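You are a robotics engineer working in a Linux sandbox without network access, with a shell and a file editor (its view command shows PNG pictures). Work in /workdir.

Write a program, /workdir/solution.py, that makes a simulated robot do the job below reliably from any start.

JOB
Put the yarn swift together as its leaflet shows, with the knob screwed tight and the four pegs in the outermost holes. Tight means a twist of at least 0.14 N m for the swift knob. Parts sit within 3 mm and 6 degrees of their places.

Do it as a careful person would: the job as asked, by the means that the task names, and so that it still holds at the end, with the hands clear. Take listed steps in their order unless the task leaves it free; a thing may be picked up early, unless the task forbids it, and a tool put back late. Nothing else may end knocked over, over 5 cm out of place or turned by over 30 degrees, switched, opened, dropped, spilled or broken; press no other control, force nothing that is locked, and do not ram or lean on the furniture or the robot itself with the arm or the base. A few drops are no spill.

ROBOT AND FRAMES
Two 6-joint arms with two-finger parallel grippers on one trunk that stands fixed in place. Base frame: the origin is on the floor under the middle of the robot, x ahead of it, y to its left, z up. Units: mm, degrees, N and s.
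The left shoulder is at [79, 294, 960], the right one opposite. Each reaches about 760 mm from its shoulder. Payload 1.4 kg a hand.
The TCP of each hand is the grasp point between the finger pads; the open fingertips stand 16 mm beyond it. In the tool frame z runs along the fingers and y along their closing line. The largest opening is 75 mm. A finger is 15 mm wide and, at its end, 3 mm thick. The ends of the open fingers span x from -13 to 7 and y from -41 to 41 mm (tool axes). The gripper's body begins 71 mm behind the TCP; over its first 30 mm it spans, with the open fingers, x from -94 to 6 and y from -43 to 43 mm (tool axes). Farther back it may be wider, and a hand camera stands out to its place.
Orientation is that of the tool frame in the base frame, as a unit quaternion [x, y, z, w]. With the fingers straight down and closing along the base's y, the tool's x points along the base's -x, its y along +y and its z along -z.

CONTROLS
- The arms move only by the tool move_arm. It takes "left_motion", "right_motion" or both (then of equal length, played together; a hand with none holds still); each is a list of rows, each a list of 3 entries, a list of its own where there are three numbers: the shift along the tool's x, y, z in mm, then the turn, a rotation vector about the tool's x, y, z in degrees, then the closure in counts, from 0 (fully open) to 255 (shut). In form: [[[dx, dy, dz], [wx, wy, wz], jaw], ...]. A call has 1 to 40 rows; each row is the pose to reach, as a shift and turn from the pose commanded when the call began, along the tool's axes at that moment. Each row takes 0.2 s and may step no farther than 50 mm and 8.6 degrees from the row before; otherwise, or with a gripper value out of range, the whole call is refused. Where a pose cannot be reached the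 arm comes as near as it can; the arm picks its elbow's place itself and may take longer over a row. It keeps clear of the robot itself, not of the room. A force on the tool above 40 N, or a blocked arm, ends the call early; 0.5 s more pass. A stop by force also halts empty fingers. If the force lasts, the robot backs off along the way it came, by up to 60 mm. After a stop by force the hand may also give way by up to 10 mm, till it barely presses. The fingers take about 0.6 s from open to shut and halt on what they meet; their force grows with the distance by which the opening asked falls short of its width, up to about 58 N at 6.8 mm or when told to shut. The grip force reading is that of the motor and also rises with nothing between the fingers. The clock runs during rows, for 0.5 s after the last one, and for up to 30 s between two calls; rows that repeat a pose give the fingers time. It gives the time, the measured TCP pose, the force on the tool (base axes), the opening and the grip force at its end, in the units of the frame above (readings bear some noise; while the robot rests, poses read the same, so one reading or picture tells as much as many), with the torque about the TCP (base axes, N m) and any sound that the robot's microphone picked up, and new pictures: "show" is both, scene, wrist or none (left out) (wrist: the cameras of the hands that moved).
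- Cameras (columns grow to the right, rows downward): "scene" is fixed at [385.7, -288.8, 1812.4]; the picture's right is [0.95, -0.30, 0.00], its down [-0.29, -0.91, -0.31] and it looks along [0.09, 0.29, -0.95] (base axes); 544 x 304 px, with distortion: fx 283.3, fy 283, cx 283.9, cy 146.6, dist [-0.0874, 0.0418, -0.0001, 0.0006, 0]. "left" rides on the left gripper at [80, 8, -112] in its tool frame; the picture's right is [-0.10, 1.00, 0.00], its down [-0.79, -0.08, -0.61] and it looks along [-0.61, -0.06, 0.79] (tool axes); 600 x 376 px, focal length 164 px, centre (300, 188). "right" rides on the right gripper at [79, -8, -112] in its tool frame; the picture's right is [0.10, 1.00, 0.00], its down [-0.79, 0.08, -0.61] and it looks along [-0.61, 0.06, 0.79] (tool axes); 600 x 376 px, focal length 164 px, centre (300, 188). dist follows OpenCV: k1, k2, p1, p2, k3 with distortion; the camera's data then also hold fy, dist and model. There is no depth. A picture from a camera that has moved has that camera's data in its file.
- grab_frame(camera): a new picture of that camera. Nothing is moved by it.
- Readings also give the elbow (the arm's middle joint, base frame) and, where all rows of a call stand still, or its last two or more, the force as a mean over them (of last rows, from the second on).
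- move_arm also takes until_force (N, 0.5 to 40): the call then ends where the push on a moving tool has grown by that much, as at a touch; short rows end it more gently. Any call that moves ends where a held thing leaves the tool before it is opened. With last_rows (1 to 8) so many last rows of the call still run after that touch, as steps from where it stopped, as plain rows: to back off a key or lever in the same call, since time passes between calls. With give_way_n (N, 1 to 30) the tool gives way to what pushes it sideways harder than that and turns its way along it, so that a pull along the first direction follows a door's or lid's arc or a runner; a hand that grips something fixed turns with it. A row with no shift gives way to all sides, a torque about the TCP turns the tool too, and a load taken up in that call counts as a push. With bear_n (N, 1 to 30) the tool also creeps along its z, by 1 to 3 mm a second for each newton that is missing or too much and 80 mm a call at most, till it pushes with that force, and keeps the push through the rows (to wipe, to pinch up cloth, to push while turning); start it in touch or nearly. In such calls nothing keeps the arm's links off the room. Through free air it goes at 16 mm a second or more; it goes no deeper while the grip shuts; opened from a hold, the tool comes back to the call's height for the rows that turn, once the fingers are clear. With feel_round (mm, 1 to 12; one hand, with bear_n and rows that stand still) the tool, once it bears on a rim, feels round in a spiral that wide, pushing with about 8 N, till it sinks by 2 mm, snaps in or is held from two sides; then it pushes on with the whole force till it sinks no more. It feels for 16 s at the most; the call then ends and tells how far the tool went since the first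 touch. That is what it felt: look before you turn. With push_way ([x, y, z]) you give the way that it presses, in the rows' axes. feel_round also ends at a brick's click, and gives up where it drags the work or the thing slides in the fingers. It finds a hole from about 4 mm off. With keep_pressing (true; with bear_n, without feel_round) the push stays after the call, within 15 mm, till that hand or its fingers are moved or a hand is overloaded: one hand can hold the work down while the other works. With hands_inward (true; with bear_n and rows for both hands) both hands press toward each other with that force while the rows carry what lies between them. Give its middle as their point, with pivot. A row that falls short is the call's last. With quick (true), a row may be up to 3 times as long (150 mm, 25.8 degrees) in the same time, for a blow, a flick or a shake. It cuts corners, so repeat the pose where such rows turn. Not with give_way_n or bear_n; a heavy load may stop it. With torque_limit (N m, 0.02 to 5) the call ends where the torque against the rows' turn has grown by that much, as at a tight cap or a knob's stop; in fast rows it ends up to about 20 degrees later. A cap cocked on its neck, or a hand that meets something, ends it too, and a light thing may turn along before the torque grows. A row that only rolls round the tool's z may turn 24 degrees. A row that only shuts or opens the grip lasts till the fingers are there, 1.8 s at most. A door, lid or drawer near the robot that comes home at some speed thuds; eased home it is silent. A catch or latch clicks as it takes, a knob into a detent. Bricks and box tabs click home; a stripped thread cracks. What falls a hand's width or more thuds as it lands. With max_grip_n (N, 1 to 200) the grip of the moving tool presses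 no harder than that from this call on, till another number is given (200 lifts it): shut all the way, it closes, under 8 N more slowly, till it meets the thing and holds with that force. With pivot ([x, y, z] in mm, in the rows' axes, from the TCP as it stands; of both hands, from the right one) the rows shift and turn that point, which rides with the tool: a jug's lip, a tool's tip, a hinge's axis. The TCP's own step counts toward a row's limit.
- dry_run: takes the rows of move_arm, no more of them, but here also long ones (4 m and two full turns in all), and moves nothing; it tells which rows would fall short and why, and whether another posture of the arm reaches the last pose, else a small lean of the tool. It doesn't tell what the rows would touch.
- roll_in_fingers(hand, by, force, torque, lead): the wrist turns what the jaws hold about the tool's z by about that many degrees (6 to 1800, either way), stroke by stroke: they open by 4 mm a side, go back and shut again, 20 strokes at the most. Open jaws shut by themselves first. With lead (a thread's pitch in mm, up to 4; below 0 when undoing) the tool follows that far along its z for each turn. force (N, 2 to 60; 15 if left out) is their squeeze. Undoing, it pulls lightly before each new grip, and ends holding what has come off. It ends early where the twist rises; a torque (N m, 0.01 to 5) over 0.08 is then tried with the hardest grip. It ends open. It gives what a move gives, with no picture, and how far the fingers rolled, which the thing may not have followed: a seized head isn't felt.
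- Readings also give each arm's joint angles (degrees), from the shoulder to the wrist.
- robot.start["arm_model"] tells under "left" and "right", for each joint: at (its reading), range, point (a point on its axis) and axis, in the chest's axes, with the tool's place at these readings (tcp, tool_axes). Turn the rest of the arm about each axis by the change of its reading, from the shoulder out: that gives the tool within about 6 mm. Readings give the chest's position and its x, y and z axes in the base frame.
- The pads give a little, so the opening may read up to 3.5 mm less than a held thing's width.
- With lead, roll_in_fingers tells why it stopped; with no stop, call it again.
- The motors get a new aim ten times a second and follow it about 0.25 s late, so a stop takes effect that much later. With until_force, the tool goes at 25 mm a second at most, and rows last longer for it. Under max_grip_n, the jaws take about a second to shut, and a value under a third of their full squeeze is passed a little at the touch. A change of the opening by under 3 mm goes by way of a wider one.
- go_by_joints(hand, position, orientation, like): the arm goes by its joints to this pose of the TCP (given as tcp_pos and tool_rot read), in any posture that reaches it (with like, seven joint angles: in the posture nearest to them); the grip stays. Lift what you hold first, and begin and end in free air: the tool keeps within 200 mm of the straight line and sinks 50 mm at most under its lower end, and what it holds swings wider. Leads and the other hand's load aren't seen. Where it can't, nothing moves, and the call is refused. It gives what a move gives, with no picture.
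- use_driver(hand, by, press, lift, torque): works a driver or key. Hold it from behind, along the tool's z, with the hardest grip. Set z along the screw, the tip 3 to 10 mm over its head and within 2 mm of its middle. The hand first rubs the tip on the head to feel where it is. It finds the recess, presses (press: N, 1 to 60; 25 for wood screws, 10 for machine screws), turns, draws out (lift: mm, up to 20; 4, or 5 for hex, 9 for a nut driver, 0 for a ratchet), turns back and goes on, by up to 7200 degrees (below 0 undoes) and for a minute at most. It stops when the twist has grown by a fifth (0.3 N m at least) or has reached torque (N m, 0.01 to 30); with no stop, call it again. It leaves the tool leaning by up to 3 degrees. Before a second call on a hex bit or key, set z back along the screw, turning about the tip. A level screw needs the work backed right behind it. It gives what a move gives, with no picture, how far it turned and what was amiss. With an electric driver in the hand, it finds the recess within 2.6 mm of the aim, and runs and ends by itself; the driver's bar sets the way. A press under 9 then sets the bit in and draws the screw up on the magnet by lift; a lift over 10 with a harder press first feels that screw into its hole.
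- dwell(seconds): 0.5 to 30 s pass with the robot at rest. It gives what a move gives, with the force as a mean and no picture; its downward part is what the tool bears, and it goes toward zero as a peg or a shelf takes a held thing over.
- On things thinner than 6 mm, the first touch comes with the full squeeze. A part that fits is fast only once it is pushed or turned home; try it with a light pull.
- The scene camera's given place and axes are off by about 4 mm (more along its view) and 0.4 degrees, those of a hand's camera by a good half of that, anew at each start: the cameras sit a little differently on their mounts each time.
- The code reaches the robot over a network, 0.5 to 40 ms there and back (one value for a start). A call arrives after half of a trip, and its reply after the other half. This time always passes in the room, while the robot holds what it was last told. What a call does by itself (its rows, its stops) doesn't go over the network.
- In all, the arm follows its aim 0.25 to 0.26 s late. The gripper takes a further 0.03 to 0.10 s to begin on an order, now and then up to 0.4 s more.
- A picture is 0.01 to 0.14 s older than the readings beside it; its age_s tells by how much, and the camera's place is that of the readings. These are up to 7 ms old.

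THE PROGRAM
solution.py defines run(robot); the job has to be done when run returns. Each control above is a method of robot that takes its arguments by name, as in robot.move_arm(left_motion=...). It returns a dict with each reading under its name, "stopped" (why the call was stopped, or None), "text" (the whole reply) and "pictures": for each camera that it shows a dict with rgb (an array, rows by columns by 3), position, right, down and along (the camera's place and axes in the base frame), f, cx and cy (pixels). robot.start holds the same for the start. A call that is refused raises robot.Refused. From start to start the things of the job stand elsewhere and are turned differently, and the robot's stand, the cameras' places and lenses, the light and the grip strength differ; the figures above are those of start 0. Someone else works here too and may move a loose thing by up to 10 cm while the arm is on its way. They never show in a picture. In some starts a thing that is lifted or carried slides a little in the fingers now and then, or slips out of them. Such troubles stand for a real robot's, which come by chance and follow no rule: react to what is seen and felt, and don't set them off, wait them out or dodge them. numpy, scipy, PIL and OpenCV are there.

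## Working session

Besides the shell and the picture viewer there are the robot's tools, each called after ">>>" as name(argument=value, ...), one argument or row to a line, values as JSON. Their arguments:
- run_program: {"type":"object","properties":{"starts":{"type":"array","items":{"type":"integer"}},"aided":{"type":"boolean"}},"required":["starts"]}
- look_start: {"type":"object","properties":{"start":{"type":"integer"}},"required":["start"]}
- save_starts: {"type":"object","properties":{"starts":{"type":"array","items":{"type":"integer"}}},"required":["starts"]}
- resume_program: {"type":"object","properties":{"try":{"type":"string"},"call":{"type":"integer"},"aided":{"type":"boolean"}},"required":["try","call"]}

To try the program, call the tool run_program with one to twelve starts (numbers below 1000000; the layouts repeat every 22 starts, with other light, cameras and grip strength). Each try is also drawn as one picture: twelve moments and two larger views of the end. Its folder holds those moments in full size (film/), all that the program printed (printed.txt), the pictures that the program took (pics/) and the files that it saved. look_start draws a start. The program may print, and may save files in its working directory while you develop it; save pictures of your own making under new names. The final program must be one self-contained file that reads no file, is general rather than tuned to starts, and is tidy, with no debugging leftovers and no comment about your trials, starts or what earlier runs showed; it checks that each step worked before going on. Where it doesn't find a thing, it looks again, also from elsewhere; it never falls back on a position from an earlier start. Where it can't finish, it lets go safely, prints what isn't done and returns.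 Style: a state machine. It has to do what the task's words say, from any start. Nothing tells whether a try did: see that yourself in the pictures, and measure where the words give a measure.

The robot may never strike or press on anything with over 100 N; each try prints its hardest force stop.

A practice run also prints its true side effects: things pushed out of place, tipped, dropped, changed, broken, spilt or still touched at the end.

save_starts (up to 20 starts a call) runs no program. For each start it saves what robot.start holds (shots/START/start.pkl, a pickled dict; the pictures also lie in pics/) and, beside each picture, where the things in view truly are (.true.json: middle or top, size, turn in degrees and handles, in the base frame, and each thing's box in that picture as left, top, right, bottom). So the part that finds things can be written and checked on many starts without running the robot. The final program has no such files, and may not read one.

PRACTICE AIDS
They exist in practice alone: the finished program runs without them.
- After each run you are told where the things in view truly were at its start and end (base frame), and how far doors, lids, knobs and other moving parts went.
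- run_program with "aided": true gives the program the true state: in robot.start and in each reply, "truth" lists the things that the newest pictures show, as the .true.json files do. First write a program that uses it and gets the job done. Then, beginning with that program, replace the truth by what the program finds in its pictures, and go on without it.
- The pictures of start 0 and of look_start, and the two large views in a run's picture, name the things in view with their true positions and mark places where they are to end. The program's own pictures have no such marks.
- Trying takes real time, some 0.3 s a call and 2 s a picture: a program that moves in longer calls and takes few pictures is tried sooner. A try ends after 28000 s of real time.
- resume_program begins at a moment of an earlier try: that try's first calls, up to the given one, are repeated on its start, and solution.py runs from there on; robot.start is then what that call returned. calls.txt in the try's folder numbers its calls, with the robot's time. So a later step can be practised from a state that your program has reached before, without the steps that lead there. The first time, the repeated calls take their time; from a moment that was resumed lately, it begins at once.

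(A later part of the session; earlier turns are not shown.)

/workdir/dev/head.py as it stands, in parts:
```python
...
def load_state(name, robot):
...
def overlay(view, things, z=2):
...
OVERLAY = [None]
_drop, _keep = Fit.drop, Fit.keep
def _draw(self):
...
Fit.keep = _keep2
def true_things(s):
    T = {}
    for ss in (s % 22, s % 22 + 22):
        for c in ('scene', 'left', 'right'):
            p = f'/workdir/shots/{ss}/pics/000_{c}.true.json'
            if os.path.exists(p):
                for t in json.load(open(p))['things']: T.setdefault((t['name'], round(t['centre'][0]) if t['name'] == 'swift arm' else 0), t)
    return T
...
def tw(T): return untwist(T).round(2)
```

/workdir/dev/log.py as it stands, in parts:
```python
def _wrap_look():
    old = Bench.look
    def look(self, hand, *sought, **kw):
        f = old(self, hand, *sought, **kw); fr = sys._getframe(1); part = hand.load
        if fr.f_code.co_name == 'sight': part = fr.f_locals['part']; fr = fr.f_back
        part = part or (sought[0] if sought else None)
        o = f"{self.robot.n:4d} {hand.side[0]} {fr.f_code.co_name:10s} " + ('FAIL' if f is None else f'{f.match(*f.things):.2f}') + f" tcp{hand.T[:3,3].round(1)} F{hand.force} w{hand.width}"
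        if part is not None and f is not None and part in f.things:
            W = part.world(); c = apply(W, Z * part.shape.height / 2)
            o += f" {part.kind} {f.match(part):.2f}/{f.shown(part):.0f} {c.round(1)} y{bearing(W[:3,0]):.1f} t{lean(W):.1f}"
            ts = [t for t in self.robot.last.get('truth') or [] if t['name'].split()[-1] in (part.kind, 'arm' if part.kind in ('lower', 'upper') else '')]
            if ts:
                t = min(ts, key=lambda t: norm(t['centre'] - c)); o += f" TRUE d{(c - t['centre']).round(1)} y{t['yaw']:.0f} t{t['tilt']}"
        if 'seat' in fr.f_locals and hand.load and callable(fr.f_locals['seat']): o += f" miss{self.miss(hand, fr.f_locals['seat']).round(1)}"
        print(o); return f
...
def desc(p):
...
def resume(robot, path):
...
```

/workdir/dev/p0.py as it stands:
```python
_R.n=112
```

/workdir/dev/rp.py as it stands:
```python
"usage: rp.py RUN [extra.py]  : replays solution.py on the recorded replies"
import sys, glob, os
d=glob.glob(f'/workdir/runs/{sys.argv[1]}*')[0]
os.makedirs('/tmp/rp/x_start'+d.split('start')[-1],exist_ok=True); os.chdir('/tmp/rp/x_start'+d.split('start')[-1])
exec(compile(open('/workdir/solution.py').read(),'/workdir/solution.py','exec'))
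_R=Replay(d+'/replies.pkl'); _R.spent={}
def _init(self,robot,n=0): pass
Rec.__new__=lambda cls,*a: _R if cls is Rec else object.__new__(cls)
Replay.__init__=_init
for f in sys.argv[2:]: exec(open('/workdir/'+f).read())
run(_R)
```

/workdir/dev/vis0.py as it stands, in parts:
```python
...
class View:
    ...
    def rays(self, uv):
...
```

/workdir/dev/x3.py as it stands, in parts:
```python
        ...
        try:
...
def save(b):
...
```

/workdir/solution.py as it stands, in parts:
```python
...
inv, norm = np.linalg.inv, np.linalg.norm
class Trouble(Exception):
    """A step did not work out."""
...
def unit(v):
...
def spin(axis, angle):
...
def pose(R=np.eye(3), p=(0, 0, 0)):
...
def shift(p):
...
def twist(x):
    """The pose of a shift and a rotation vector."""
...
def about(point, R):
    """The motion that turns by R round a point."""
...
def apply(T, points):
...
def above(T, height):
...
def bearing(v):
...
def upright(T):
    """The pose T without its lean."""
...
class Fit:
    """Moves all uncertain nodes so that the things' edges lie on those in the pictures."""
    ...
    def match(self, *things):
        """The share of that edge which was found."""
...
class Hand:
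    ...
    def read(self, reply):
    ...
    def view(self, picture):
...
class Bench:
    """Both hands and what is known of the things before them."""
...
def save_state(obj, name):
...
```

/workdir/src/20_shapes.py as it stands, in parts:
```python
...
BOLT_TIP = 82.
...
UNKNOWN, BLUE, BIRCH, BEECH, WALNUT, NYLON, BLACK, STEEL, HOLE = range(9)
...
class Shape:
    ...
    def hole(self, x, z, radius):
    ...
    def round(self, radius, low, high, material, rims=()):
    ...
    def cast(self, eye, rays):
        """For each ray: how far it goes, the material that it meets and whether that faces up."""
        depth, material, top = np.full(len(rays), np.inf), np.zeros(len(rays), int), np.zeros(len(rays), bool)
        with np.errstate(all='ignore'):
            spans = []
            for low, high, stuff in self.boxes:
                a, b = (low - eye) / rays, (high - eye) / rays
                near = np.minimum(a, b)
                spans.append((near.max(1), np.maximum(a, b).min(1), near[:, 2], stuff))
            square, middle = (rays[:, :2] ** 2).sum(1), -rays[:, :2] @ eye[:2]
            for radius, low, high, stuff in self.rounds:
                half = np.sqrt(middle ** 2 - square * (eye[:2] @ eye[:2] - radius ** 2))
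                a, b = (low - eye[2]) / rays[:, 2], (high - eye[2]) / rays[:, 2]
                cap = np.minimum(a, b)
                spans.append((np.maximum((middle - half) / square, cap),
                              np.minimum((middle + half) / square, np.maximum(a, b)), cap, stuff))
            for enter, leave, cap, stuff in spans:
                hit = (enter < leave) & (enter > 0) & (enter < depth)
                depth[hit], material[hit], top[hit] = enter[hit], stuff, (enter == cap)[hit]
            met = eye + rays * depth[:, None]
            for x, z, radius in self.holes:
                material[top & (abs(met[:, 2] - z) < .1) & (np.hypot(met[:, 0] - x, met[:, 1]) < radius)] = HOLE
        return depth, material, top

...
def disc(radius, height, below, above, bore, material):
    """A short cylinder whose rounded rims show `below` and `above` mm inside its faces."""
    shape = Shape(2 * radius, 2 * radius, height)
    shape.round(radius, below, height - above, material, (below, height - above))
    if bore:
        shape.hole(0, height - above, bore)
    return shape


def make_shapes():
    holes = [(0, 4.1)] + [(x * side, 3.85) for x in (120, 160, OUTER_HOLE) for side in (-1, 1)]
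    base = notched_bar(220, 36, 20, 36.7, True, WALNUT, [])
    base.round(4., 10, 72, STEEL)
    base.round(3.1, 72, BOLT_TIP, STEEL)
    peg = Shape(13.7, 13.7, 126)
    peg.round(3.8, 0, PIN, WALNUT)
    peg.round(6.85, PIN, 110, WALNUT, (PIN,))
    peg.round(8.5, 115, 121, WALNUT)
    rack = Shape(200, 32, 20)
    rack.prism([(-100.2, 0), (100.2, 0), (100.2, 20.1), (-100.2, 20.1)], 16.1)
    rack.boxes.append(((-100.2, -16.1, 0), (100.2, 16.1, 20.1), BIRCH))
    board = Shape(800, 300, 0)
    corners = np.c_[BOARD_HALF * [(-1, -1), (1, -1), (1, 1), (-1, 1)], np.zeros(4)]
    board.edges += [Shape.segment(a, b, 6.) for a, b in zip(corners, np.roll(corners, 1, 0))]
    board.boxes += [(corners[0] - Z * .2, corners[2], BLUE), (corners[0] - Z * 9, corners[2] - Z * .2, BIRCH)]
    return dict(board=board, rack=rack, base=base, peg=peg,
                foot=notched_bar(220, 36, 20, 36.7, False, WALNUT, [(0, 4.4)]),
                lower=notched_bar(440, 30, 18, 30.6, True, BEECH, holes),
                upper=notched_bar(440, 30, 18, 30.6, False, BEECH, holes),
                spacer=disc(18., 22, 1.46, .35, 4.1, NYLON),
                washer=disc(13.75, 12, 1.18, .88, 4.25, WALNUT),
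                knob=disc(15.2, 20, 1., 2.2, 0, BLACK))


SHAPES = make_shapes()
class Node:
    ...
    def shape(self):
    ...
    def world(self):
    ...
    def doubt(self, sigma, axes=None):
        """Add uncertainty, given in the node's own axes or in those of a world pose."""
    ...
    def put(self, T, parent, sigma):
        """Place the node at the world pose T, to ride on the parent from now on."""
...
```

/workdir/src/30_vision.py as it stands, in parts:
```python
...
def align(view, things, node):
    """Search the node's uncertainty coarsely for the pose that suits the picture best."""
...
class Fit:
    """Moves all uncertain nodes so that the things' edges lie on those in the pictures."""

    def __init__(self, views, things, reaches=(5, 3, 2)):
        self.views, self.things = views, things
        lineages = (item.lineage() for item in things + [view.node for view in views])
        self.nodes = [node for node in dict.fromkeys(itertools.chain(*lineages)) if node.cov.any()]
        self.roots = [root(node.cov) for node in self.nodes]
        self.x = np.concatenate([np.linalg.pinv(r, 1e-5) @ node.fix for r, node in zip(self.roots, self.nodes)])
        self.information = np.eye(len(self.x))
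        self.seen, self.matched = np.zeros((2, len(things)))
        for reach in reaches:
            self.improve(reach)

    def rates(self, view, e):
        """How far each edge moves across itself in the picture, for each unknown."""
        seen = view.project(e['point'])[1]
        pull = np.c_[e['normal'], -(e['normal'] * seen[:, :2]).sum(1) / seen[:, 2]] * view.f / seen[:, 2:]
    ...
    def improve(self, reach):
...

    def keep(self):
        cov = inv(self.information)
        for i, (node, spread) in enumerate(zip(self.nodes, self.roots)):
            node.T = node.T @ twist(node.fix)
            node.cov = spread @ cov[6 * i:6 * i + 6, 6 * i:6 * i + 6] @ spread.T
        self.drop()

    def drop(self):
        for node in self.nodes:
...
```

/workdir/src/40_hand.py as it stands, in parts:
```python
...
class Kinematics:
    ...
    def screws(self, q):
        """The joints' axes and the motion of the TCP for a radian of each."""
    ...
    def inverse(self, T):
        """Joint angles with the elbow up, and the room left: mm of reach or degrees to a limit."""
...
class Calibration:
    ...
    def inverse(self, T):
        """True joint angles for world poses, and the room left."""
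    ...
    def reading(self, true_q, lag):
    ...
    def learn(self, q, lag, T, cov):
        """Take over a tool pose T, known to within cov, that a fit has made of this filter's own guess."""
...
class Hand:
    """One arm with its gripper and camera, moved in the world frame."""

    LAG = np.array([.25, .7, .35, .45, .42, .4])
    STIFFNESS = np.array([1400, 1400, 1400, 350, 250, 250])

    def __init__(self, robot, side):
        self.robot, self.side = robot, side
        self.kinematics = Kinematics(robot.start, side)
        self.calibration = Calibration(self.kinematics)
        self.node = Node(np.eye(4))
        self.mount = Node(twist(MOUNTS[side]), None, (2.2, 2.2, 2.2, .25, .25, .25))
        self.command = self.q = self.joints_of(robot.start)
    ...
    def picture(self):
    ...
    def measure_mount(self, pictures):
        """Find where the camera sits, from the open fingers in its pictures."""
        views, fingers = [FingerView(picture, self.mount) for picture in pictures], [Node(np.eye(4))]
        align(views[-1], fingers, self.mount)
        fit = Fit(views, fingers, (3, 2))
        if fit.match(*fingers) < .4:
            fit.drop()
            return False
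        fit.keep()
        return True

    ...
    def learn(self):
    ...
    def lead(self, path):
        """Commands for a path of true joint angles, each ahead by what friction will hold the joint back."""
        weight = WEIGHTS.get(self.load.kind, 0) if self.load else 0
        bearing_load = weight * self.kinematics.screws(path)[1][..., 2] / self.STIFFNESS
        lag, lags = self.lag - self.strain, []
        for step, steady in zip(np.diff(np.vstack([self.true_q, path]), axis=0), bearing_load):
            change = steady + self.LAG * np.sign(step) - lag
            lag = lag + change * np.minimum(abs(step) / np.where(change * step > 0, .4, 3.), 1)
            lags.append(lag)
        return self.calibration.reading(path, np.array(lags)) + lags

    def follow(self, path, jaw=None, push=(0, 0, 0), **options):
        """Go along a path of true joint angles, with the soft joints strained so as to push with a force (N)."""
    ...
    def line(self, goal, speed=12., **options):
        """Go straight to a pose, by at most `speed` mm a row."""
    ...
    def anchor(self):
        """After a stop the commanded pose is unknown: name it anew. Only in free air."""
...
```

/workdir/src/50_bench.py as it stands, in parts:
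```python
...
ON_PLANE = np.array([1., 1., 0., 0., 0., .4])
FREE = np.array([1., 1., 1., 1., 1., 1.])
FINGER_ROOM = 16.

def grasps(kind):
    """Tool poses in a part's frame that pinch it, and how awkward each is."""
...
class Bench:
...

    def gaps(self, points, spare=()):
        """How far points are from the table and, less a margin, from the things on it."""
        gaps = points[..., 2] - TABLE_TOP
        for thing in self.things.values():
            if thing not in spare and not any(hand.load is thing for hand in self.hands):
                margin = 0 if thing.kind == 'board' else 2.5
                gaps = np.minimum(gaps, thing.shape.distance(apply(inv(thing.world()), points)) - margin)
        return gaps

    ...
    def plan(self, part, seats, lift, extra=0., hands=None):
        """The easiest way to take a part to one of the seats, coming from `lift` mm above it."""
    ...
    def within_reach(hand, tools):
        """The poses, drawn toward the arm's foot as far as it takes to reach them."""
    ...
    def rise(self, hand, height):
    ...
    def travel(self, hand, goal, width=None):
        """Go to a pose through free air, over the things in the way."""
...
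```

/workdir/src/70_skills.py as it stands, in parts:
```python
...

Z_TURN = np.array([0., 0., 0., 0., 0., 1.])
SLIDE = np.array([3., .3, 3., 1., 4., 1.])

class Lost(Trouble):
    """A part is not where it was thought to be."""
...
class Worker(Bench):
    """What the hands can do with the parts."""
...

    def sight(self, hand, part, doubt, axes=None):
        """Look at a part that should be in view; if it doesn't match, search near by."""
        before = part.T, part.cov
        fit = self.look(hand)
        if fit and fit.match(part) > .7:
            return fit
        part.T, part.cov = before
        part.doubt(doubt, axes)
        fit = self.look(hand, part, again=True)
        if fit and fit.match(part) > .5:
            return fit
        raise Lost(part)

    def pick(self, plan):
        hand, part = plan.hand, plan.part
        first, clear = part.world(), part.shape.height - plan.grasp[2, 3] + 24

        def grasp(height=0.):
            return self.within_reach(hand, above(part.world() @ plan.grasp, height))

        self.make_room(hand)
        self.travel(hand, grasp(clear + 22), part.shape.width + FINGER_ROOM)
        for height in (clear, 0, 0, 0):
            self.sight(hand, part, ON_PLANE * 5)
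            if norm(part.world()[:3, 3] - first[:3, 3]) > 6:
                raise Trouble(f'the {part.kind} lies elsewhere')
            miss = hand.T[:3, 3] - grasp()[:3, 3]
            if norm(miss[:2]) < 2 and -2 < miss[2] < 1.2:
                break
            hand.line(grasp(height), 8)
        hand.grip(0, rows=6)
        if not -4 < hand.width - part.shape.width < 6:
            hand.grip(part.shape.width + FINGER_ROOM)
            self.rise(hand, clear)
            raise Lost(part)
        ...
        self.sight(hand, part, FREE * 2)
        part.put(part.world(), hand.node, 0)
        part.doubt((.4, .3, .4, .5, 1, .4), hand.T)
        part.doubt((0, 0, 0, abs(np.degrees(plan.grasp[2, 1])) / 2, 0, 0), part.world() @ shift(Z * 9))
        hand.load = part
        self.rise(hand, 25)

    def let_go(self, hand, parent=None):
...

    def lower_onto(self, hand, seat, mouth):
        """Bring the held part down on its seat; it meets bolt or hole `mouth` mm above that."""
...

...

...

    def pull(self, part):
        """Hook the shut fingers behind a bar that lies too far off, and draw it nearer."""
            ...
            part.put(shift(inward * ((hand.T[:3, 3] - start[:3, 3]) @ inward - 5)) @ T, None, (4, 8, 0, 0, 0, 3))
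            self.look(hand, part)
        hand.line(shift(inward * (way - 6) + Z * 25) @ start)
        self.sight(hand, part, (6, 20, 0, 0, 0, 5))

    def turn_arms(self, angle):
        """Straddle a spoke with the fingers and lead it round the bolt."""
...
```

```bash
cd /workdir; cp solution.py /tmp/keep.py; cat > dev/p_frames.py <<'E'
# dumps (state, picture) after every look, for offline model checks
_old = Bench.look
def _look(self, hand, *a, **k):
    f = _old(self, hand, *a, **k); os.makedirs(d + '/st', exist_ok=True); self.eye = hand.side; self.tr = self.robot.last.get('truth')
    save_state(self, f'{d}/st/{self.robot.n}.pkl'); return f
Bench.look = _look
E
sed -i "s#exec(compile(open('/workdir/solution.py').read(),'/workdir/solution.py','exec'))#_src=d+'/solution.py' if os.environ.get('OLD') else '/workdir/solution.py'\nexec(compile(open(_src).read(),_src,'exec'))#" dev/rp.py
echo '_R.n=min(_R.log)' > dev/p0.py
for r in 012 015; do OLD=1 python dev/rp.py $r dev/p_frames.py 2>&1 | tail -1 | cut -c1-100; done; ls runs/012_start0/st runs/015_start0/st | tr '\n' ' '; grep -n spacer runs/012_start0/printed.txt | cut -c1-180
```

```text
SAVED 112 {} None
Trouble: the washer sticks
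runs/012_start0/st: 100.pkl 102.pkl 105.pkl 107.pkl 109.pkl 112.pkl 52.pkl 54.pkl 56.pkl 58.pkl 61.pkl 63.pkl 65.pkl 67.pkl 69.pkl 72.pkl 74.pkl 76.pkl 79.pkl 82.pkl 84.pkl 86.pkl 88.pkl 91.pkl 94.pkl 96.pkl 98.pkl  runs/015_start0/st: 114.pkl 116.pkl 118.pkl 120.pkl 122.pkl 124.pkl 126.pkl 129.pkl 131.pkl 133.pkl 135.pkl 138.pkl 140.pkl 142.pkl 144.pkl 146.pkl 148.pkl 150.pkl 152.pkl 153.pkl 155.pkl 157.pkl 159.pkl 160.pkl 162.pkl 164.pkl 166.pkl 169.pkl 172.pkl 174.pkl 176.pkl 178.pkl 181.pkl 183.pkl 185.pkl 187.pkl 189.pkl 1:spacer r c 0.8 off  -2 pitch 24 roll  0 seat 9
2:  52 r pick       0.90 tcp[ 521.5 -387.1  813.4] F[-3.5  1.  -0.1] w51.7 spacer 0.93/36 [ 526.5 -385.5  757.3] y-0.2 t25.5 TRUE d[0.5 0.5 0.3] y-2 t26
3:  54 r pick       0.92 tcp[ 524.6 -388.2  794.2] F[-1.1 -0.7  1.6] w51.7 spacer 0.91/39 [ 526.4 -385.5  757.4] y-0.1 t25.2 TRUE d[0.4 0.5 0.4] y-2 t26
4:  56 r pick       0.92 tcp[ 525.  -387.1  767.3] F[0.8 0.5 1.1] w51.7 spacer 0.93/42 [ 526.4 -385.5  757.5] y-0.1 t25.1 TRUE d[0.4 0.5 0.5] y-2 t26
5:  58 r pick       0.92 tcp[ 524.9 -387.   766.6] F[-2.8  0.8  3.4] w34.6 spacer 0.93/25 [ 526.5 -385.6  757.5] y-0.1 t25.1 TRUE d[0.5 0.4 0.5] y-2 t26
6:  61 r lower_onto 0.93 tcp[468.4  23.8 876. ] F[-1.  -1.6 -0.5] w34.6 spacer 0.83/24 [471.1  25.4 867.2] y89.3 t0.5 TRUE d[0.1 0.4 0.2] y88 t0 miss[ 2.7  0.9 87.2 -0.3 -0.4 -0.3]
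7:  63 r lower_onto 0.88 tcp[468.4  22.1 859. ] F[-0.2  0.6  1.2] w34.6 spacer 0.78/24 [471.   23.6 850.2] y90.1 t0.3 TRUE d[ 0.  -0.4  0.2] y88 t1 miss[ 1.   0.8 70.2 -0.2  0.1  0
8:  65 r lower_onto 0.87 tcp[469.8  19.7 852.4] F[0.9 0.4 1.5] w34.6 spacer 0.65/24 [472.3  21.2 843.5] y89.9 t0.3 TRUE d[0.3 0.2 0.5] y88 t1 miss[-1.4 -0.4 63.5  0.1  0.3  0.2]
9:  65 r lower_onto 0.88 tcp[469.8  19.7 852.4] F[0.9 0.4 1.5] w34.6 spacer 0.67/24 [472.1  21.  843.8] y89.9 t0.3 TRUE d[0.1 0.  0.8] y88 t1 miss[-1.5 -0.1 63.8  0.1  0.3  0.1]
10:  67 r lower_onto 0.89 tcp[469.9  20.3 851.2] F[ 2.6  1.5 -0.9] w34.6 spacer 0.72/24 [472.2  21.5 842.6] y89.7 t0.3 TRUE d[-0.8 -0.5  0.6] y88 t1 miss[-1.1 -0.3 62.6 -0.   0.3  
11:  69 r lower_onto 0.89 tcp[469.2  20.2 852.6] F[-2.6 -1.7 -1.2] w34.6 spacer 0.68/24 [471.4  21.4 844. ] y89.5 t0.5 TRUE d[-0.6 -0.6  1. ] y88 t1 miss[-1.2  0.6 64.   0.4  0.3 -
12:  69 r lower_onto 0.88 tcp[469.2  20.2 852.6] F[-2.6 -1.7 -1.2] w34.6 spacer 0.68/24 [471.3  21.4 844.1] y89.5 t0.5 TRUE d[-0.7 -0.6  1.1] y88 t1 miss[-1.3  0.6 64.1  0.4  0.3 -
13:  72 r lower_onto 0.90 tcp[469.6  21.1 840.1] F[-2.8 -1.5  1.3] w34.6 spacer 0.83/21 [471.8  22.3 831.6] y89.6 t0.1 TRUE d[-0.2 -0.7  0.6] y88 t1 miss[-0.2  0.2 51.6  0.  -0.1 -
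14:  74 r lower_onto 0.85 tcp[468.7  21.3 792.2] F[ 0.5 -0.1  0.8] w34.6 spacer 0.73/18 [470.9  22.5 783.7] y89.7 t0.2 TRUE d[-1.1 -0.5  0.7] y88 t1 miss[ 0.   1.2  3.7  0.2 -0.   
15:  76 r lower_onto 0.87 tcp[468.8  21.2 789.3] F[ 0.6 -0.1  4.2] w34.6 spacer 0.73/18 [471.   22.5 780.8] y89.7 t0.1 TRUE d[-1.  -0.5  0.8] y88 t0 miss[ 0.1  1.1  0.8 -0.  -0.1  
16:  79 r fit_part   0.90 tcp[466.6  18.8 830. ] F[-0.6 -0.3 -1.9] w47.9 spacer 0.98/34 [471.7  23.1 779.9] y89.8 t0.4 TRUE d[-0.3  0.1 -0.1] y88 t0
```

```bash
cd /workdir; python - <<'E'
p='src/20_shapes.py'; s=open(p).read()
s=s.replace("shape.hole(0, height - above, bore)","shape.hole(0, height, bore)")
s=s.replace("material[top & (abs(met[:, 2] - z) < .1) & (np.hypot(met[:, 0] - x, met[:, 1]) < radius)] = HOLE","through = eye + rays * ((z - eye[2]) / rays[:, 2:])\n                material[top & (abs(met[:, 2] - z) < 1.5) & (np.hypot(through[:, 0] - x, through[:, 1]) < radius)] = HOLE")
s=s.replace("    base.round(4., 10, 72, STEEL)\n    base.round(3.1, 72, BOLT_TIP, STEEL)\n","    base.round(3.3, 10, BOLT_TIP, STEEL)\n")
open(p,'w').write(s)
E
cat > dev/t17.py <<'E'
exec(open('/workdir/solution.py').read())
class R0: pass
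def free(run,n,name,T0=None):
    b=load_state(f'runs/{run}/st/{n}.pkl',R0()); h=[x for x in b.hands if x.side==b.eye][0]; p=b.things[name]
    if T0 is not None: p.T=T0.copy()
    for t in b.things.values(): t.cov=np.zeros((6,6))
    h.node.cov=np.zeros((6,6)); p.cov=np.diag([16,16,16,1,1,0.]); v=h.view(b.picture); c0=apply(p.world(),Z*p.shape.height/2)
    f=Fit([v],list(b.things.values()),(3,2,2)); c1=apply(p.world(),Z*p.shape.height/2); C=v.node.world(); los=unit(c0-C[:3,3]); rt=unit(np.cross(los,Z)); up=np.cross(rt,los)
    return np.r_[(c1-c0)@np.c_[los,rt,up],f.match(p)]
def held(run,n,name):
    b=load_state(f'runs/{run}/st/{n}.pkl',R0()); h=[x for x in b.hands if x.side==b.eye][0]; return inv(h.T)@b.things[name].world()
if __name__=='__main__':
  T0=held('015_start0',178,'washer')
  for a in ((13.75,12,1.18,.88,4.25),(14,12,.9,.7,4.25),(14,12,.5,.4,4.25),(14,12,1.,.3,4.25)):
    SHAPES['washer']=disc(*a,WALNUT); print(a); print(np.array([free('015_start0',n,'washer',T0 if n>178 else None) for n in (172,174,176,178,181,183,185,187)]).T)
  T0=held('012_start0',58,'spacer')
  for a in ((18,22,1.46,.35,4.1),(18,22,.8,.35,4.1),(18.2,22,1,.5,4.1)):
    SHAPES['spacer']=disc(*a,NYLON); print(a); print(np.array([free('012_start0',n,'spacer',T0 if 58<n<79 else None) for n in (52,54,56,58,61,63,65,72,74,76,79)]).T)
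E
dev/mk dev/head.py; python dev/t17.py
```

```text
(13.75, 12, 1.18, 0.88, 4.25)
[[-1.38 -1.08 -0.98 -2.6  -0.84 -2.22 -3.43 -2.98]
 [ 0.06  0.04  0.1   0.29 -0.15  0.47  0.03  0.18]
 [ 0.17  0.08 -0.02  0.25  0.02  0.46  0.42  0.45]
 [ 1.    1.    0.98  0.96  0.62  0.9   0.9   0.87]]
(14, 12, 0.9, 0.7, 4.25)
[[ 1.41  1.43  1.36 -0.59 -0.2  -1.68 -1.21 -0.64]
 [ 0.06  0.01  0.12  0.21 -0.43 -0.42 -0.22  0.08]
 [ 0.22  0.17  0.09  0.38  0.21  0.39  0.48  0.5 ]
 [ 1.    1.    0.99  0.93  0.59  0.86  0.88  0.87]]
(14, 12, 0.5, 0.4, 4.25)
[[ 2.5   2.92  3.34  1.45  1.09  0.04  0.62  1.19]
 [ 0.06  0.03  0.09  0.19 -0.52 -0.57 -0.4  -0.16]
 [ 0.17  0.17  0.11  0.43  0.2   0.42  0.49  0.54]
 [ 1.    1.    0.98  0.97  0.66  0.79  0.82  0.78]]
(14, 12, 1.0, 0.3, 4.25)
[[ 1.96  2.06  2.15  0.41  0.45 -0.71  0.03  0.48]
 [ 0.06 -0.    0.12  0.2  -0.27 -0.43 -0.2  -0.  ]
 [ 0.03 -0.01 -0.09  0.16  0.08  0.17  0.21  0.24]
 [ 1.    1.    0.98  0.97  0.63  0.78  0.88  0.87]]
(18, 22, 1.46, 0.35, 4.1)
[[ 0.09 -0.02  0.23  0.2   0.15  0.01 -0.08 -0.33  0.09 -0.   -0.26]
 [-0.03 -0.02 -0.   -0.02 -0.1   0.02 -0.02 -0.02 -0.01  0.   -0.01]
 [-0.04 -0.05 -0.04 -0.06 -0.08 -0.09 -0.08 -0.04 -0.08 -0.01  0.07]
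 [ 0.95  0.91  0.94  0.93  0.78  0.73  0.69  0.78  0.71  0.74  0.98]]
(18, 22, 0.8, 0.35, 4.1)
[[ 1.2   1.15  1.21  1.83  1.33  1.56  1.28  1.19  1.09  0.95  0.65]
 [ 0.09  0.09  0.1   0.03 -0.13 -0.01 -0.04 -0.03 -0.01 -0.01 -0.  ]
 [ 0.15  0.15  0.18  0.15  0.21  0.16  0.16  0.19  0.25  0.33  0.29]
 [ 0.95  0.92  0.95  0.93  0.87  0.8   0.72  0.83  0.74  0.73  0.97]]
(18.2, 22, 1, 0.5, 4.1)
[[ 1.75  1.62  1.79  1.8   1.58  1.38  1.27  1.15  1.25  1.25  1.39]
 [ 0.09  0.08  0.09  0.06 -0.15  0.02 -0.01 -0.03 -0.01 -0.01 -0.02]
 [ 0.17  0.17  0.19  0.16  0.22  0.19  0.2   0.22  0.24  0.3   0.31]
 [ 0.95  0.92  0.95  0.93  0.87  0.73  0.7   0.82  0.73  0.72  0.99]]
```

```bash
cd /workdir; python - <<'E'
p='src/20_shapes.py'; s=open(p).read()
s=s.replace("disc(13.75, 12, 1.18, .88, 4.25, WALNUT)","disc(13.85, 12, 1., .3, 4.25, WALNUT)")
open(p,'w').write(s)

p='src/30_vision.py'; s=open(p).read()
s=s.replace('''    """Moves all uncertain nodes so that the things' edges lie on those in the pictures."""''','''    """The corrections of all uncertain nodes that lay the things' edges on those in the pictures."""''')
s=s.replace('''            self.improve(reach)

''','''            self.improve(reach)
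        for node in self.nodes:
            node.fix = np.zeros(6)

''')
s=s[:s.index("    def keep(self):")]+'''    def keep(self):
        cov = inv(self.information)
        for i, (node, spread, x) in enumerate(zip(self.nodes, self.roots, self.x.reshape(-1, 6))):
            node.T = node.T @ twist(spread @ x)
            node.cov = spread @ cov[6 * i:6 * i + 6, 6 * i:6 * i + 6] @ spread.T


'''
open(p,'w').write(s)

p='src/40_hand.py'; s=open(p).read()
s=s.replace("            fit.drop()\n","")
s=s.replace("    LAG = np.array([.25, .7, .35, .45, .42, .4])\n","    FRICTION = np.array([[-.2, -1., -.45, -.35, -.38, -.33], [.25, .62, .35, .33, .48, .33]])\n")
old=s[s.index("        bearing_load = weight"):s.index("        return self.calibration.reading(path, np.array")]
new='''        sags = weight * self.kinematics.screws(path)[1][..., 2] / self.STIFFNESS
        held_back, lags = np.clip(self.lag - self.strain - sags[0], *self.FRICTION * 1.8), []
        for step, sag in zip(np.diff(np.vstack([self.true_q, path]), axis=0), sags):
            change = np.where(step > 0, self.FRICTION[1], self.FRICTION[0]) - held_back
            held_back = held_back + change * np.minimum(abs(step) / np.where(change * step > 0, .3, 1.), 1)
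            lags.append(sag + held_back)
'''
s=s.replace(old,new)
open(p,'w').write(s)

p='src/50_bench.py'; s=open(p).read()
old=s[s.index("    def look(self"):s.index("    def gaps(")]
new='''    def match(self, hand, view, *sought):
        """Fit the hand and the things to a picture; `sought` ones may be far off."""
        things = list(self.things.values())
        if np.trace(hand.node.cov[3:, 3:]) > .6:
            align(view, things, hand.node)
        for thing in sought:
            align(view, things, thing)
        return Fit([view], things)

    def look(self, hand, part=None, doubt=None):
        """Take a picture and correct everything by it. A part that doesn't match is sought within the doubt."""
        self.picture = hand.picture()
        for thing in self.things.values():
            if thing is hand.load:
                thing.T, thing.cov = hand.hold, np.zeros((6, 6))
                thing.doubt((.25, .25, 1.5, 0, 0, 0), shift(hand.T[:3, 3]))
                thing.doubt((0, 0, 0, .7, 2, .5), hand.T)
            elif thing.kind == 'lower' and thing.parent:
                thing.doubt(Z_TURN)
            elif thing.kind != 'board' and thing.parent is None:
                thing.doubt(ON_PLANE * .15)
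        view = hand.view(self.picture)
        fit = self.match(hand, view)
        if part and fit.match(part) < .75:
            part.doubt(doubt, hand.T if part is hand.load else None)
            wider = self.match(hand, view, part)
            if wider.match(part) > fit.match(part) + .12:
                fit = wider
                if part is hand.load:
                    hand.hold = fit.corrected(part)
        if fit.match(*(thing for thing in fit.things if thing is not hand.load)) < .4:
            return None
        fit.keep()
        hand.learn()
        return fit

'''
s=s.replace(old,new).replace("FINGER_ROOM = 16.","Z_TURN = np.array([0., 0., 0., 0., 0., 1.])\nFINGER_ROOM = 16.")
open(p,'w').write(s)

p='src/30_vision.py'; s=open(p).read()
s=s.replace('''    def keep(self):
        cov = inv(self.information)
        for i, (node, spread, x) in enumerate(zip(self.nodes, self.roots, self.x.reshape(-1, 6))):
            node.T = node.T @ twist(spread @ x)
''','''    def corrected(self, node):
        i = self.nodes.index(node)
        return node.T @ twist(self.roots[i] @ self.x[6 * i:6 * i + 6])

    def keep(self):
        cov = inv(self.information)
        for i, (node, spread) in enumerate(zip(self.nodes, self.roots)):
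            node.T = self.corrected(node)
''')
open(p,'w').write(s)

p='src/70_skills.py'; s=open(p).read()
s=s.replace("Z_TURN = np.array([0., 0., 0., 0., 0., 1.])\n","")
old=s[s.index("    def sight(self"):s.index("    def pick(self")]
new='''    def sight(self, hand, part, doubt=SLIDE):
        """Look at a part that should be in view."""
        fit = self.look(hand, part, doubt)
        if fit is None or fit.match(part) < .45:
            raise Lost(part)

'''
s=s.replace(old,new)
old=s[s.index("        part.put(part.world(), hand.node, 0)"):s.index("        self.rise(hand, 25)")]
new='''        part.put(part.world(), hand.node, 0)
        rolled = np.degrees(np.arcsin(plan.grasp[2, 1]))
        hand.load, hand.hold = part, about(apply(part.T, Z * 9), spin(part.T[:3, 0], rolled / 2 * np.sign(plan.grasp[1, 1]))) @ part.T
'''
s=s.replace(old,new)
old=s[s.index("    def lower_onto("):s.index("    def pull(")]
new='''    def hover(self, hand, seat, height, offset=1.3, turn=3.):
        """Bring the held part to just above a height over its seat, to within an offset and a turn."""
        part = hand.load
        for margin in (9, 5, 4, 4, 4):
            self.sight(hand, part)
            miss = self.miss(hand, seat)
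            if norm(miss[:2]) < offset and abs(miss[5]) < turn and miss[2] < height + 11:
                break
            hand.line(above(seat(), height + margin) @ inv(part.T), 4)

    def feel_in(self, hand, seat, mouth):
        """Set the held part on the mouth of its fit and rub it round in a spiral till it sinks in."""
        shares = np.arange(1, 13) / 12
        hand.line(above(seat(), mouth - 7) @ inv(hand.load.T), 3)
        for radii in ((1, 2.8), (2.8, 4.6), (4.6, 6.4), (6.4, 3)):
            if self.miss(hand, seat)[2] < mouth - 4:
                break
            round_trip = shift(spin(Z, shares * 360)[:, :, 0] * np.interp(shares, (0, 1), radii)[:, None])
            tools = round_trip @ above(seat(), mouth - 3) @ inv(hand.load.T)
            hand.follow(hand.calibration.inverse(tools)[0], push=-2.5 * Z)
        return self.miss(hand, seat)[2] < mouth - 4

    def lower_onto(self, hand, seat, mouth):
        """Bring the held part down on its seat; it meets bolt or hole `mouth` mm above that."""
        part = hand.load
        self.travel(hand, self.within_reach(hand, above(seat(), mouth + 22) @ inv(part.T)))
        for _ in range(3):
            self.hover(hand, seat, mouth)
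            if self.feel_in(hand, seat, mouth):
                break
            self.rise(hand, 10)
        else:
            raise Trouble(f'the {part.kind} does not go in')
        if part.kind in ('foot', 'upper'):
            hand.line(above(seat(), 16) @ inv(part.T), 5)
            self.hover(hand, seat, 9, 4, .6)
        hand.line(above(seat(), -3) @ inv(part.T), 4)
        self.sight(hand, part)

'''
s=s.replace(old,new).replace("self.look(hand, part)\n","self.look(hand, part, ON_PLANE * 5)\n")
open(p,'w').write(s)

p='dev/head.py'; s=open(p).read()
old=s[s.index("_drop, _keep"):s.index("def true_things")]
new='''def draw_fit(f):
    if OVERLAY[0] is not None:
        os.makedirs(OVERLAY[0][1], exist_ok=True)
        cv2.imwrite(f'{OVERLAY[0][1]}/{OVERLAY[0][0].n:04d}.jpg', overlay(f.views[-1], f.things)[::-1, ::-1], [1, 92])
_keep = Fit.keep
def _keep2(self):
    _keep(self)
    if not isinstance(self.views[0], FingerView): draw_fit(self)
Fit.keep = _keep2
'''
open(p,'w').write(s.replace(old,new))
p='dev/log.py'; s=open(p).read()
s=s.replace("""    def look(self, hand, *sought, **kw):
        f = old(self, hand, *sought, **kw); fr = sys._getframe(1); part = hand.load
        if fr.f_code.co_name == 'sight': part = fr.f_locals['part']; fr = fr.f_back
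        part = part or (sought[0] if sought else None)
""","""    def look(self, hand, part=None, *a, **kw):
        f = old(self, hand, part, *a, **kw); fr = sys._getframe(1); part = part or hand.load
        if fr.f_code.co_name == 'sight': fr = fr.f_back
""")
s+='''
_feel = Worker.feel_in
def feel_in(self, hand, seat, mouth):
    n = self.robot.n; r = _feel(self, hand, seat, mouth); print(f'{self.robot.n:4d}   feel_in', r, 'circles', self.robot.n - n - 1, self.miss(hand, seat)[:3].round(1), hand.force); return r
Worker.feel_in = feel_in
'''
open(p,'w').write(s)
E
cat > dev/x6.py <<'E'
def run(robot):
    robot, b = resume(robot, '/workdir/runs/015_start0/state_189.pkl'); b.__class__ = Worker
    th = b.things; L, R = b.hands; part = th['washer']; base = th['base']; hand = R; mouth = 22
    o = load_state('/workdir/runs/015_start0/st/178.pkl', robot); part.T = hand.hold = inv(o.hands[1].T) @ o.things['washer'].world()
    th['upper'].doubt(ON_PLANE * .7); th['lower'].doubt(ON_PLANE * .7)
    S = upright(part.world()); S[:3, 3] = base.world()[:3, 3] + Z * 60; S = inv(base.world()) @ S
    for d in ((2.5, 0, 0), (0, 2.5, 0), (-2.5, 0, 0), (0, -2.5, 0), (0, 0, 0)):
        seat = lambda: shift(d) @ base.world() @ S
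        hand.line(above(seat(), mouth + 8) @ inv(part.T), 5)
        b.hover(hand, seat, mouth); b.feel_in(hand, seat, mouth); b.sight(hand, part); print('END', d)
    hand.line(above(seat(), -3) @ inv(part.T), 4); b.sight(hand, part)
    b.let_go(hand, base); b.sight(hand, part, FREE * 3); print('seated', tw(inv(S) @ part.T)); part.T = S; part.cov = np.diag([.4, .4, .1, 0, 0, 0]); save(b)
    print('lag', hand.lag, hand.q); t = robot.last.get('t'); hand.anchor(); print('lag', hand.lag, hand.q, robot.last['t'], robot.last['text'][:200])
    b.turn_arms(45 - bearing(th['upper'].world()[:3, 0])); save(b)
    p = b.plan(th['knob'], base.world() @ pose(spin(Z, np.arange(0, 360, 15.)), Z * 72), 20); print(desc(p)); b.pick(p); save(b)
E
dev/mk dev/head.py dev/log.py dev/x3.py dev/x6.py; python -c "
exec(open('solution.py').read())
G=grasps('upper')[0]; G=[g for g in G if abs(np.degrees(np.arcsin(g[2,1]))-9)<3.1]
for g in (G[0],G[15],G[-1]):
    T=inv(g); r=np.degrees(np.arcsin(g[2,1])); H=about(apply(T,Z*9),spin(T[:3,0],r*np.sign(g[1,1])))@T; print(r,g[1,1],H[1,:3])
"
```

```text
6.000000000000001 0.9945218953682732 [-0.  1. -0.]
6.000000000000001 0.9945218953682732 [-0.  1. -0.]
6.000000000000001 -0.9945218953682732 [-0. -1. -0.]
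```

>>> resume_program(
  try="015_start0",
  call=189,
  aided=true,
)

```text
start 0: the program ran to its end; ended at 381 s after 77 calls; force stops 0; side effects: swift knob is still touched; picture: runs/018_start0/film.png
truly, at the start (base frame, mm): cross foot middle [373.0, -214.0, 759.0], turned 83.0 degrees; nylon spacer middle [526.0, -386.0, 757.0], turned -2.0 degrees; wooden washer middle [543.0, -237.0, 755.0], turned 76.0 degrees; swift arm middle [587.0, 53.0, 758.0], turned -90.0 degrees; swift arm middle [648.0, -7.0, 758.0], turned -90.0 degrees; skein peg middle [472.0, 353.0, 816.0], turned -90.0 degrees; skein peg middle [472.0, 303.0, 816.0], turned -90.0 degrees; skein peg middle [472.0, 253.0, 816.0], turned -90.0 degrees; skein peg middle [472.0, 203.0, 816.0], turned -90.0 degrees; swift knob middle [565.0, -291.0, 759.0], turned -40.0 degrees; swift base middle [472.0, 23.0, 790.0], turned -45.0 degrees; blue parts board middle [522.0, 23.0, 754.0], turned -90.0 degrees
truly, at the end (base frame, mm): cross foot middle [472.0, 23.0, 759.0], turned 45.0 degrees; nylon spacer middle [473.0, 23.0, 780.0], turned 101.0 degrees; wooden washer middle [473.0, 23.0, 815.0], turned 135.0 degrees; swift arm middle [473.0, 22.0, 800.0], turned -47.0 degrees; swift arm middle [473.0, 22.0, 800.0], turned 44.0 degrees; skein peg middle [472.0, 353.0, 816.0], turned -90.0 degrees; skein peg middle [472.0, 303.0, 816.0], turned -90.0 degrees; skein peg middle [472.0, 253.0, 816.0], turned -90.0 degrees; skein peg middle [472.0, 203.0, 816.0], turned -93.0 degrees; swift knob middle [566.0, -291.0, 783.0], turned -40.0 degrees; swift base middle [472.0, 23.0, 790.0], turned -45.0 degrees; blue parts board middle [522.0, 23.0, 754.0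], turned -90.0 degrees; teal t-shirt middle [611.0, -725.0, 759.0], its own corners (two of the hem, then the upper outer ends) [[630.0, -733.0, 741.0], [592.0, -672.0, 741.0], [571.0, -636.0, 747.0], [687.0, -804.0, 741.0]], the middle of its top edge [610.0, -599.0, 742.0], 26% lying open
11.7] [-4.3 -3.4  0.4]
 239 r run        0.92 tcp[470.   20.6 837.6] F[-4.3 -3.4  0.4] w25.8 washer 0.76/19 [472.3  22.3 826.6] y104.7 t1.6 TRUE d[ 0.3  0.3 -0.4] y103 t1 miss[-0.3  0.6 11.6  1.6  0.1  0.1]
END (0, 0, 0)
 241 r run        0.92 tcp[471.1  21.8 837.2] F[2.4 2.3 3.4] w25.8 washer 0.78/19 [473.7  23.7 826.3] y104.7 t0.5 TRUE d[-0.3  0.7  0.3] y103 t0 miss[ 0.9 -1.3 11.3 -0.2 -0.5  0.2]
 244 r run        0.94 tcp[471.6  20.9 872.3] F[-1.6 -0.5 -1.3] w39.5 washer 0.81/23 [471.2  22.5 816.5] y104.6 t1.5 TRUE d[-0.8 -0.5  1.5] y100 t0
seated [ 0.32  1.46  1.53 -0.67 -1.36 -0.  ]
SAVED 244 {'move_arm': 207.00105357170105, 'grab_frame': 17.2331805229187}
lag [ 0.04 -1.24 -0.11  0.11  0.51  0.12] [37.03 53.26 52.64 55.07 92.36  4.11]
lag [ 0.07 -0.14  0.23 -0.15  0.15 -0.07] [36.96 53.4  52.4  55.22 92.22  4.18] 353.1 t: 353.1
left_tcp_pos: [286.3, 435.1, 962.8]
left_tool_rot: [0.017, 0.994, 0.03, 0.105]
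left_wrist_force: [0.3, 0.5, 0.3]
left_torque: [0.0, -0.02, 0.04]
left_width: 41.8
left_grip_force: 0.1
left_joi
 247 r turn_arms  0.93 tcp[331.    6.2 852.2] F[ 1.8  2.5 -0.7] w45.6 lower 0.80/100 [472.4  23.5 800.2] y-82.2 t0.0 TRUE d[0.4 0.5 0.2] y8 t180
 249 r turn_arms  0.91 tcp[330.2   4.8 830.8] F[0.1 1.3 1.8] w45.6 lower 0.75/98 [472.4  23.4 800.2] y-82.1 t0.0 TRUE d[0.4 0.4 0.2] y8 t180
 255 r turn_arms  0.85 tcp[371.  -79.3 848.9] F[-1.5 -1.  -1.5] w41.8 lower 0.70/105 [472.6  22.8 800.2] y-46.4 t0.0 TRUE d[-0.4  0.8  0.2] y-47 t0
SAVED 255 {'move_arm': 238.60540962219238, 'grab_frame': 20.25962805747986, 'go_by_joints': 1.5447742938995361}
knob r c 0.7 off  -2 pitch 24 roll  0 seat 2
 257 r pick       0.96 tcp[ 561.4 -293.   815.6] F[-6.8  0.3  0.6] w45.6 knob 0.95/29 [ 565.2 -291.3  759. ] y-40.0 t0.0 TRUE d[ 0.2 -0.3  0. ] y-40 t0
 259 r pick       0.92 tcp[ 561.4 -293.   794.8] F[ 0.1 -0.4  0.8] w45.6 knob 0.96/29 [ 565.3 -291.3  759. ] y-40.0 t0.0 TRUE d[ 0.3 -0.3  0. ] y-40 t0
 261 r pick       0.90 tcp[ 562.1 -292.2  771.8] F[-0.1 -0.3  1.1] w45.6 knob 0.93/31 [ 565.3 -291.3  759. ] y-40.0 t0.0 TRUE d[ 0.3 -0.3  0. ] y-40 t0
 263 r pick       0.90 tcp[ 560.7 -292.3  767.5] F[-3.6 -0.6  0.5] w45.6 knob 0.93/31 [ 565.3 -291.4  759. ] y-40.0 t0.0 TRUE d[ 0.3 -0.4  0. ] y-40 t0
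 265 r pick       0.90 tcp[ 561.6 -292.3  767.4] F[-3.3  0.2  0.7] w30.0 knob 0.80/17 [ 565.8 -291.9  759. ] y-40.0 t0.0 TRUE d[ 0.8 -0.9  0. ] y-40 t0
SAVED 266 {'move_arm': 257.1457576751709, 'grab_frame': 25.201504945755005, 'go_by_joints': 1.5447742938995361}
```

```bash
cd /workdir; cut -c1-175 runs/018_start0/printed.txt | head -60
```

```text
 191 r hover      0.88 tcp[472.6  20.6 853.5] F[3.6 3.5 0.1] w25.8 washer 0.85/17 [475.2  22.5 842.5] y103.6 t0.5 TRUE d[ 0.2  0.5 -0.5] y102 t0 miss[-0.3  0.1 27.5 -0.3 -0.4 
 196   feel_in False circles 4 [ 2.2 -1.6 21.5] [-3.7 -3.8  2.7]
 197 r run        0.90 tcp[473.5  23.1 847.5] F[-3.7 -3.8  2.7] w25.8 washer 0.89/18 [476.1  25.  836.5] y104.1 t0.6 TRUE d[ 0.1  1.  -0.5] y103 t1 miss[ 2.  -1.1 21.5  0.1 -0
END (2.5, 0, 0)
 199 r hover      0.92 tcp[469.1  22.8 852.5] F[ 1.3 -0.5 -1.9] w25.8 washer 0.87/16 [471.6  24.6 841.4] y103.8 t0.5 TRUE d[-0.4  0.6 -0.6] y103 t1 miss[-0.5  1.3 26.4  0.5  0
 201 r hover      0.91 tcp[471.   23.9 857.7] F[ 6.1  4.8 -0.6] w25.8 washer 0.81/17 [473.6  25.7 846.6] y103.9 t0.2 TRUE d[-0.4  0.7 -0.4] y103 t1 miss[ 0.1 -0.9 31.6  0.1  0
 206   feel_in False circles 4 [ 1.8 -2.7 21. ] [-4.4 -3.3  2.3]
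 207 r run        0.93 tcp[471.7  26.7 847.7] F[-4.4 -3.3  2.3] w25.8 washer 0.89/19 [474.4  28.7 836.6] y104.3 t1.0 TRUE d[ 0.4  0.7 -0.4] y103 t0 miss[ 2.9 -2.6 21.6 -0.7 -0
END (0, 2.5, 0)
 209 r hover      0.92 tcp[469.2  23.  854.5] F[4.  2.6 1.1] w25.8 washer 0.84/17 [471.8  24.9 843.4] y104.2 t0.3 TRUE d[-0.2  0.9 -0.6] y103 t0 miss[ 1.8 -2.2 28.4 -0.2 -0.3 
 211 r hover      0.93 tcp[465.4  19.7 856.3] F[-0.6  0.2 -0.5] w25.8 washer 0.87/17 [467.9  21.4 845.1] y104.2 t0.7 TRUE d[-0.1  0.4  0.1] y103 t1 miss[-0.8  2.6 30.1  0.7  0
 213 r hover      0.94 tcp[467.9  21.1 856.6] F[-1.9 -1.7 -0.5] w25.8 washer 0.84/17 [470.5  23.  845.5] y104.6 t0.2 TRUE d[-0.5  1.  -0.5] y103 t0 miss[-0.  -0.5 30.5 -0.1  0
 215   feel_in True circles 1 [-0.1 -1.2 12. ] [-4.1 -3.2  0.4]
 216 r run        0.92 tcp[468.8  21.1 837.7] F[-4.1 -3.2  0.4] w25.8 washer 0.76/19 [471.2  22.8 826.8] y104.5 t1.2 TRUE d[ 0.2  0.8 -0.2] y103 t1 miss[-0.3 -0.9 11.8  1.2  0
END (-2.5, 0, 0)
 218 r hover      0.93 tcp[468.   18.9 850.3] F[ 1.9  1.6 -0.7] w25.8 washer 0.88/19 [470.5  20.7 839.3] y104.3 t0.5 TRUE d[-0.5  0.7  0.3] y103 t1 miss[ 0.9  1.9 24.3  0.5  0
 220 r hover      0.93 tcp[469.2  18.2 857. ] F[ 2.   1.4 -1.8] w25.8 washer 0.85/17 [471.8  20.  845.9] y104.6 t0.1 TRUE d[-0.2  1.  -0.1] y103 t1 miss[-0.   0.8 30.9  0.   0
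 225   feel_in False circles 4 [ 0.3 -2.2 21.9] [-4.6 -3.4  3.1]
 226 r run        0.93 tcp[472.2  19.3 847.8] F[-4.6 -3.4  3.1] w25.8 washer 0.89/19 [474.9  21.2 836.7] y104.5 t0.3 TRUE d[-0.1  1.2 -0.3] y103 t0 miss[ 0.3 -2.5 21.7 -0.3  0
END (0, -2.5, 0)
 228 r hover      0.93 tcp[469.1  17.7 849.7] F[-2.7 -1.2  0.2] w25.8 washer 0.89/19 [471.6  19.4 838.6] y104.5 t0.8 TRUE d[-0.4  0.4 -0.4] y103 t1 miss[-3.   2.  23.6  0.8  0
 230 r hover      0.92 tcp[469.4  23.5 857.5] F[ 0.7 -0.3 -1.2] w25.8 washer 0.78/16 [471.9  25.4 846.3] y104.9 t0.0 TRUE d[-0.1  0.4 -0.7] y103 t0 miss[ 2.6  0.1 31.3 -0.   0
 232 r hover      0.92 tcp[469.1  23.2 855.6] F[3.4 3.3 0.3] w25.8 washer 0.84/17 [471.7  25.1 844.5] y104.7 t0.1 TRUE d[-0.3  1.1 -0.5] y103 t0 miss[ 2.5  0.3 29.5 -0.1 -0.1 
 234 r hover      0.92 tcp[469.2  22.1 852.2] F[2.9 2.8 0.2] w25.8 washer 0.86/17 [471.8  23.9 841.1] y104.6 t0.2 TRUE d[-0.2  0.9  0.1] y103 t0 miss[ 1.4  0.4 26.1 -0.1 -0.1 
 236 r hover      0.94 tcp[470.   19.6 852.4] F[-3.  -1.6 -0.7] w25.8 washer 0.83/18 [472.5  21.5 841.3] y104.4 t0.3 TRUE d[ 0.5  0.5 -0.7] y103 t1 miss[-1.2  0.5 26.3  0.3 -0
 238   feel_in True circles 1 [-0.4  0.1 11.7] [-4.3 -3.4  0.4]
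 239 r run        0.92 tcp[470.   20.6 837.6] F[-4.3 -3.4  0.4] w25.8 washer 0.76/19 [472.3  22.3 826.6] y104.7 t1.6 TRUE d[ 0.3  0.3 -0.4] y103 t1 miss[-0.3  0.6 11.6  1.6  0
END (0, 0, 0)
 241 r run        0.92 tcp[471.1  21.8 837.2] F[2.4 2.3 3.4] w25.8 washer 0.78/19 [473.7  23.7 826.3] y104.7 t0.5 TRUE d[-0.3  0.7  0.3] y103 t0 miss[ 0.9 -1.3 11.3 -0.2 -0.5 
 244 r run        0.94 tcp[471.6  20.9 872.3] F[-1.6 -0.5 -1.3] w39.5 washer 0.81/23 [471.2  22.5 816.5] y104.6 t1.5 TRUE d[-0.8 -0.5  1.5] y100 t0
seated [ 0.32  1.46  1.53 -0.67 -1.36 -0.  ]
SAVED 244 {'move_arm': 207.00105357170105, 'grab_frame': 17.2331805229187}
lag [ 0.04 -1.24 -0.11  0.11  0.51  0.12] [37.03 53.26 52.64 55.07 92.36  4.11]
lag [ 0.07 -0.14  0.23 -0.15  0.15 -0.07] [36.96 53.4  52.4  55.22 92.22  4.18] 353.1 t: 353.1
left_tcp_pos: [286.3, 435.1, 962.8]
left_tool_rot: [0.017, 0.994, 0.03, 0.105]
left_wrist_force: [0.3, 0.5, 0.3]
left_torque: [0.0, -0.02, 0.04]
left_width: 41.8
left_grip_force: 0.1
left_joi
 247 r turn_arms  0.93 tcp[331.    6.2 852.2] F[ 1.8  2.5 -0.7] w45.6 lower 0.80/100 [472.4  23.5 800.2] y-82.2 t0.0 TRUE d[0.4 0.5 0.2] y8 t180
 249 r turn_arms  0.91 tcp[330.2   4.8 830.8] F[0.1 1.3 1.8] w45.6 lower 0.75/98 [472.4  23.4 800.2] y-82.1 t0.0 TRUE d[0.4 0.4 0.2] y8 t180
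 255 r turn_arms  0.85 tcp[371.  -79.3 848.9] F[-1.5 -1.  -1.5] w41.8 lower 0.70/105 [472.6  22.8 800.2] y-46.4 t0.0 TRUE d[-0.4  0.8  0.2] y-47 t0
SAVED 255 {'move_arm': 238.60540962219238, 'grab_frame': 20.25962805747986, 'go_by_joints': 1.5447742938995361}
knob r c 0.7 off  -2 pitch 24 roll  0 seat 2
 257 r pick       0.96 tcp[ 561.4 -293.   815.6] F[-6.8  0.3  0.6] w45.6 knob 0.95/29 [ 565.2 -291.3  759. ] y-40.0 t0.0 TRUE d[ 0.2 -0.3  0. ] y-40 t0
 259 r pick       0.92 tcp[ 561.4 -293.   794.8] F[ 0.1 -0.4  0.8] w45.6 knob 0.96/29 [ 565.3 -291.3  759. ] y-40.0 t0.0 TRUE d[ 0.3 -0.3  0. ] y-40 t0
 261 r pick       0.90 tcp[ 562.1 -292.2  771.8] F[-0.1 -0.3  1.1] w45.6 knob 0.93/31 [ 565.3 -291.3  759. ] y-40.0 t0.0 TRUE d[ 0.3 -0.3  0. ] y-40 t0
 263 r pick       0.90 tcp[ 560.7 -292.3  767.5] F[-3.6 -0.6  0.5] w45.6 knob 0.93/31 [ 565.3 -291.4  759. ] y-40.0 t0.0 TRUE d[ 0.3 -0.4  0. ] y-40 t0
 265 r pick       0.90 tcp[ 561.6 -292.3  767.4] F[-3.3  0.2  0.7] w30.0 knob 0.80/17 [ 565.8 -291.9  759. ] y-40.0 t0.0 TRUE d[ 0.8 -0.9  0. ] y-40 t0
SAVED 266 {'move_arm': 257.1457576751709, 'grab_frame': 25.201504945755005, 'go_by_joints': 1.5447742938995361}
```

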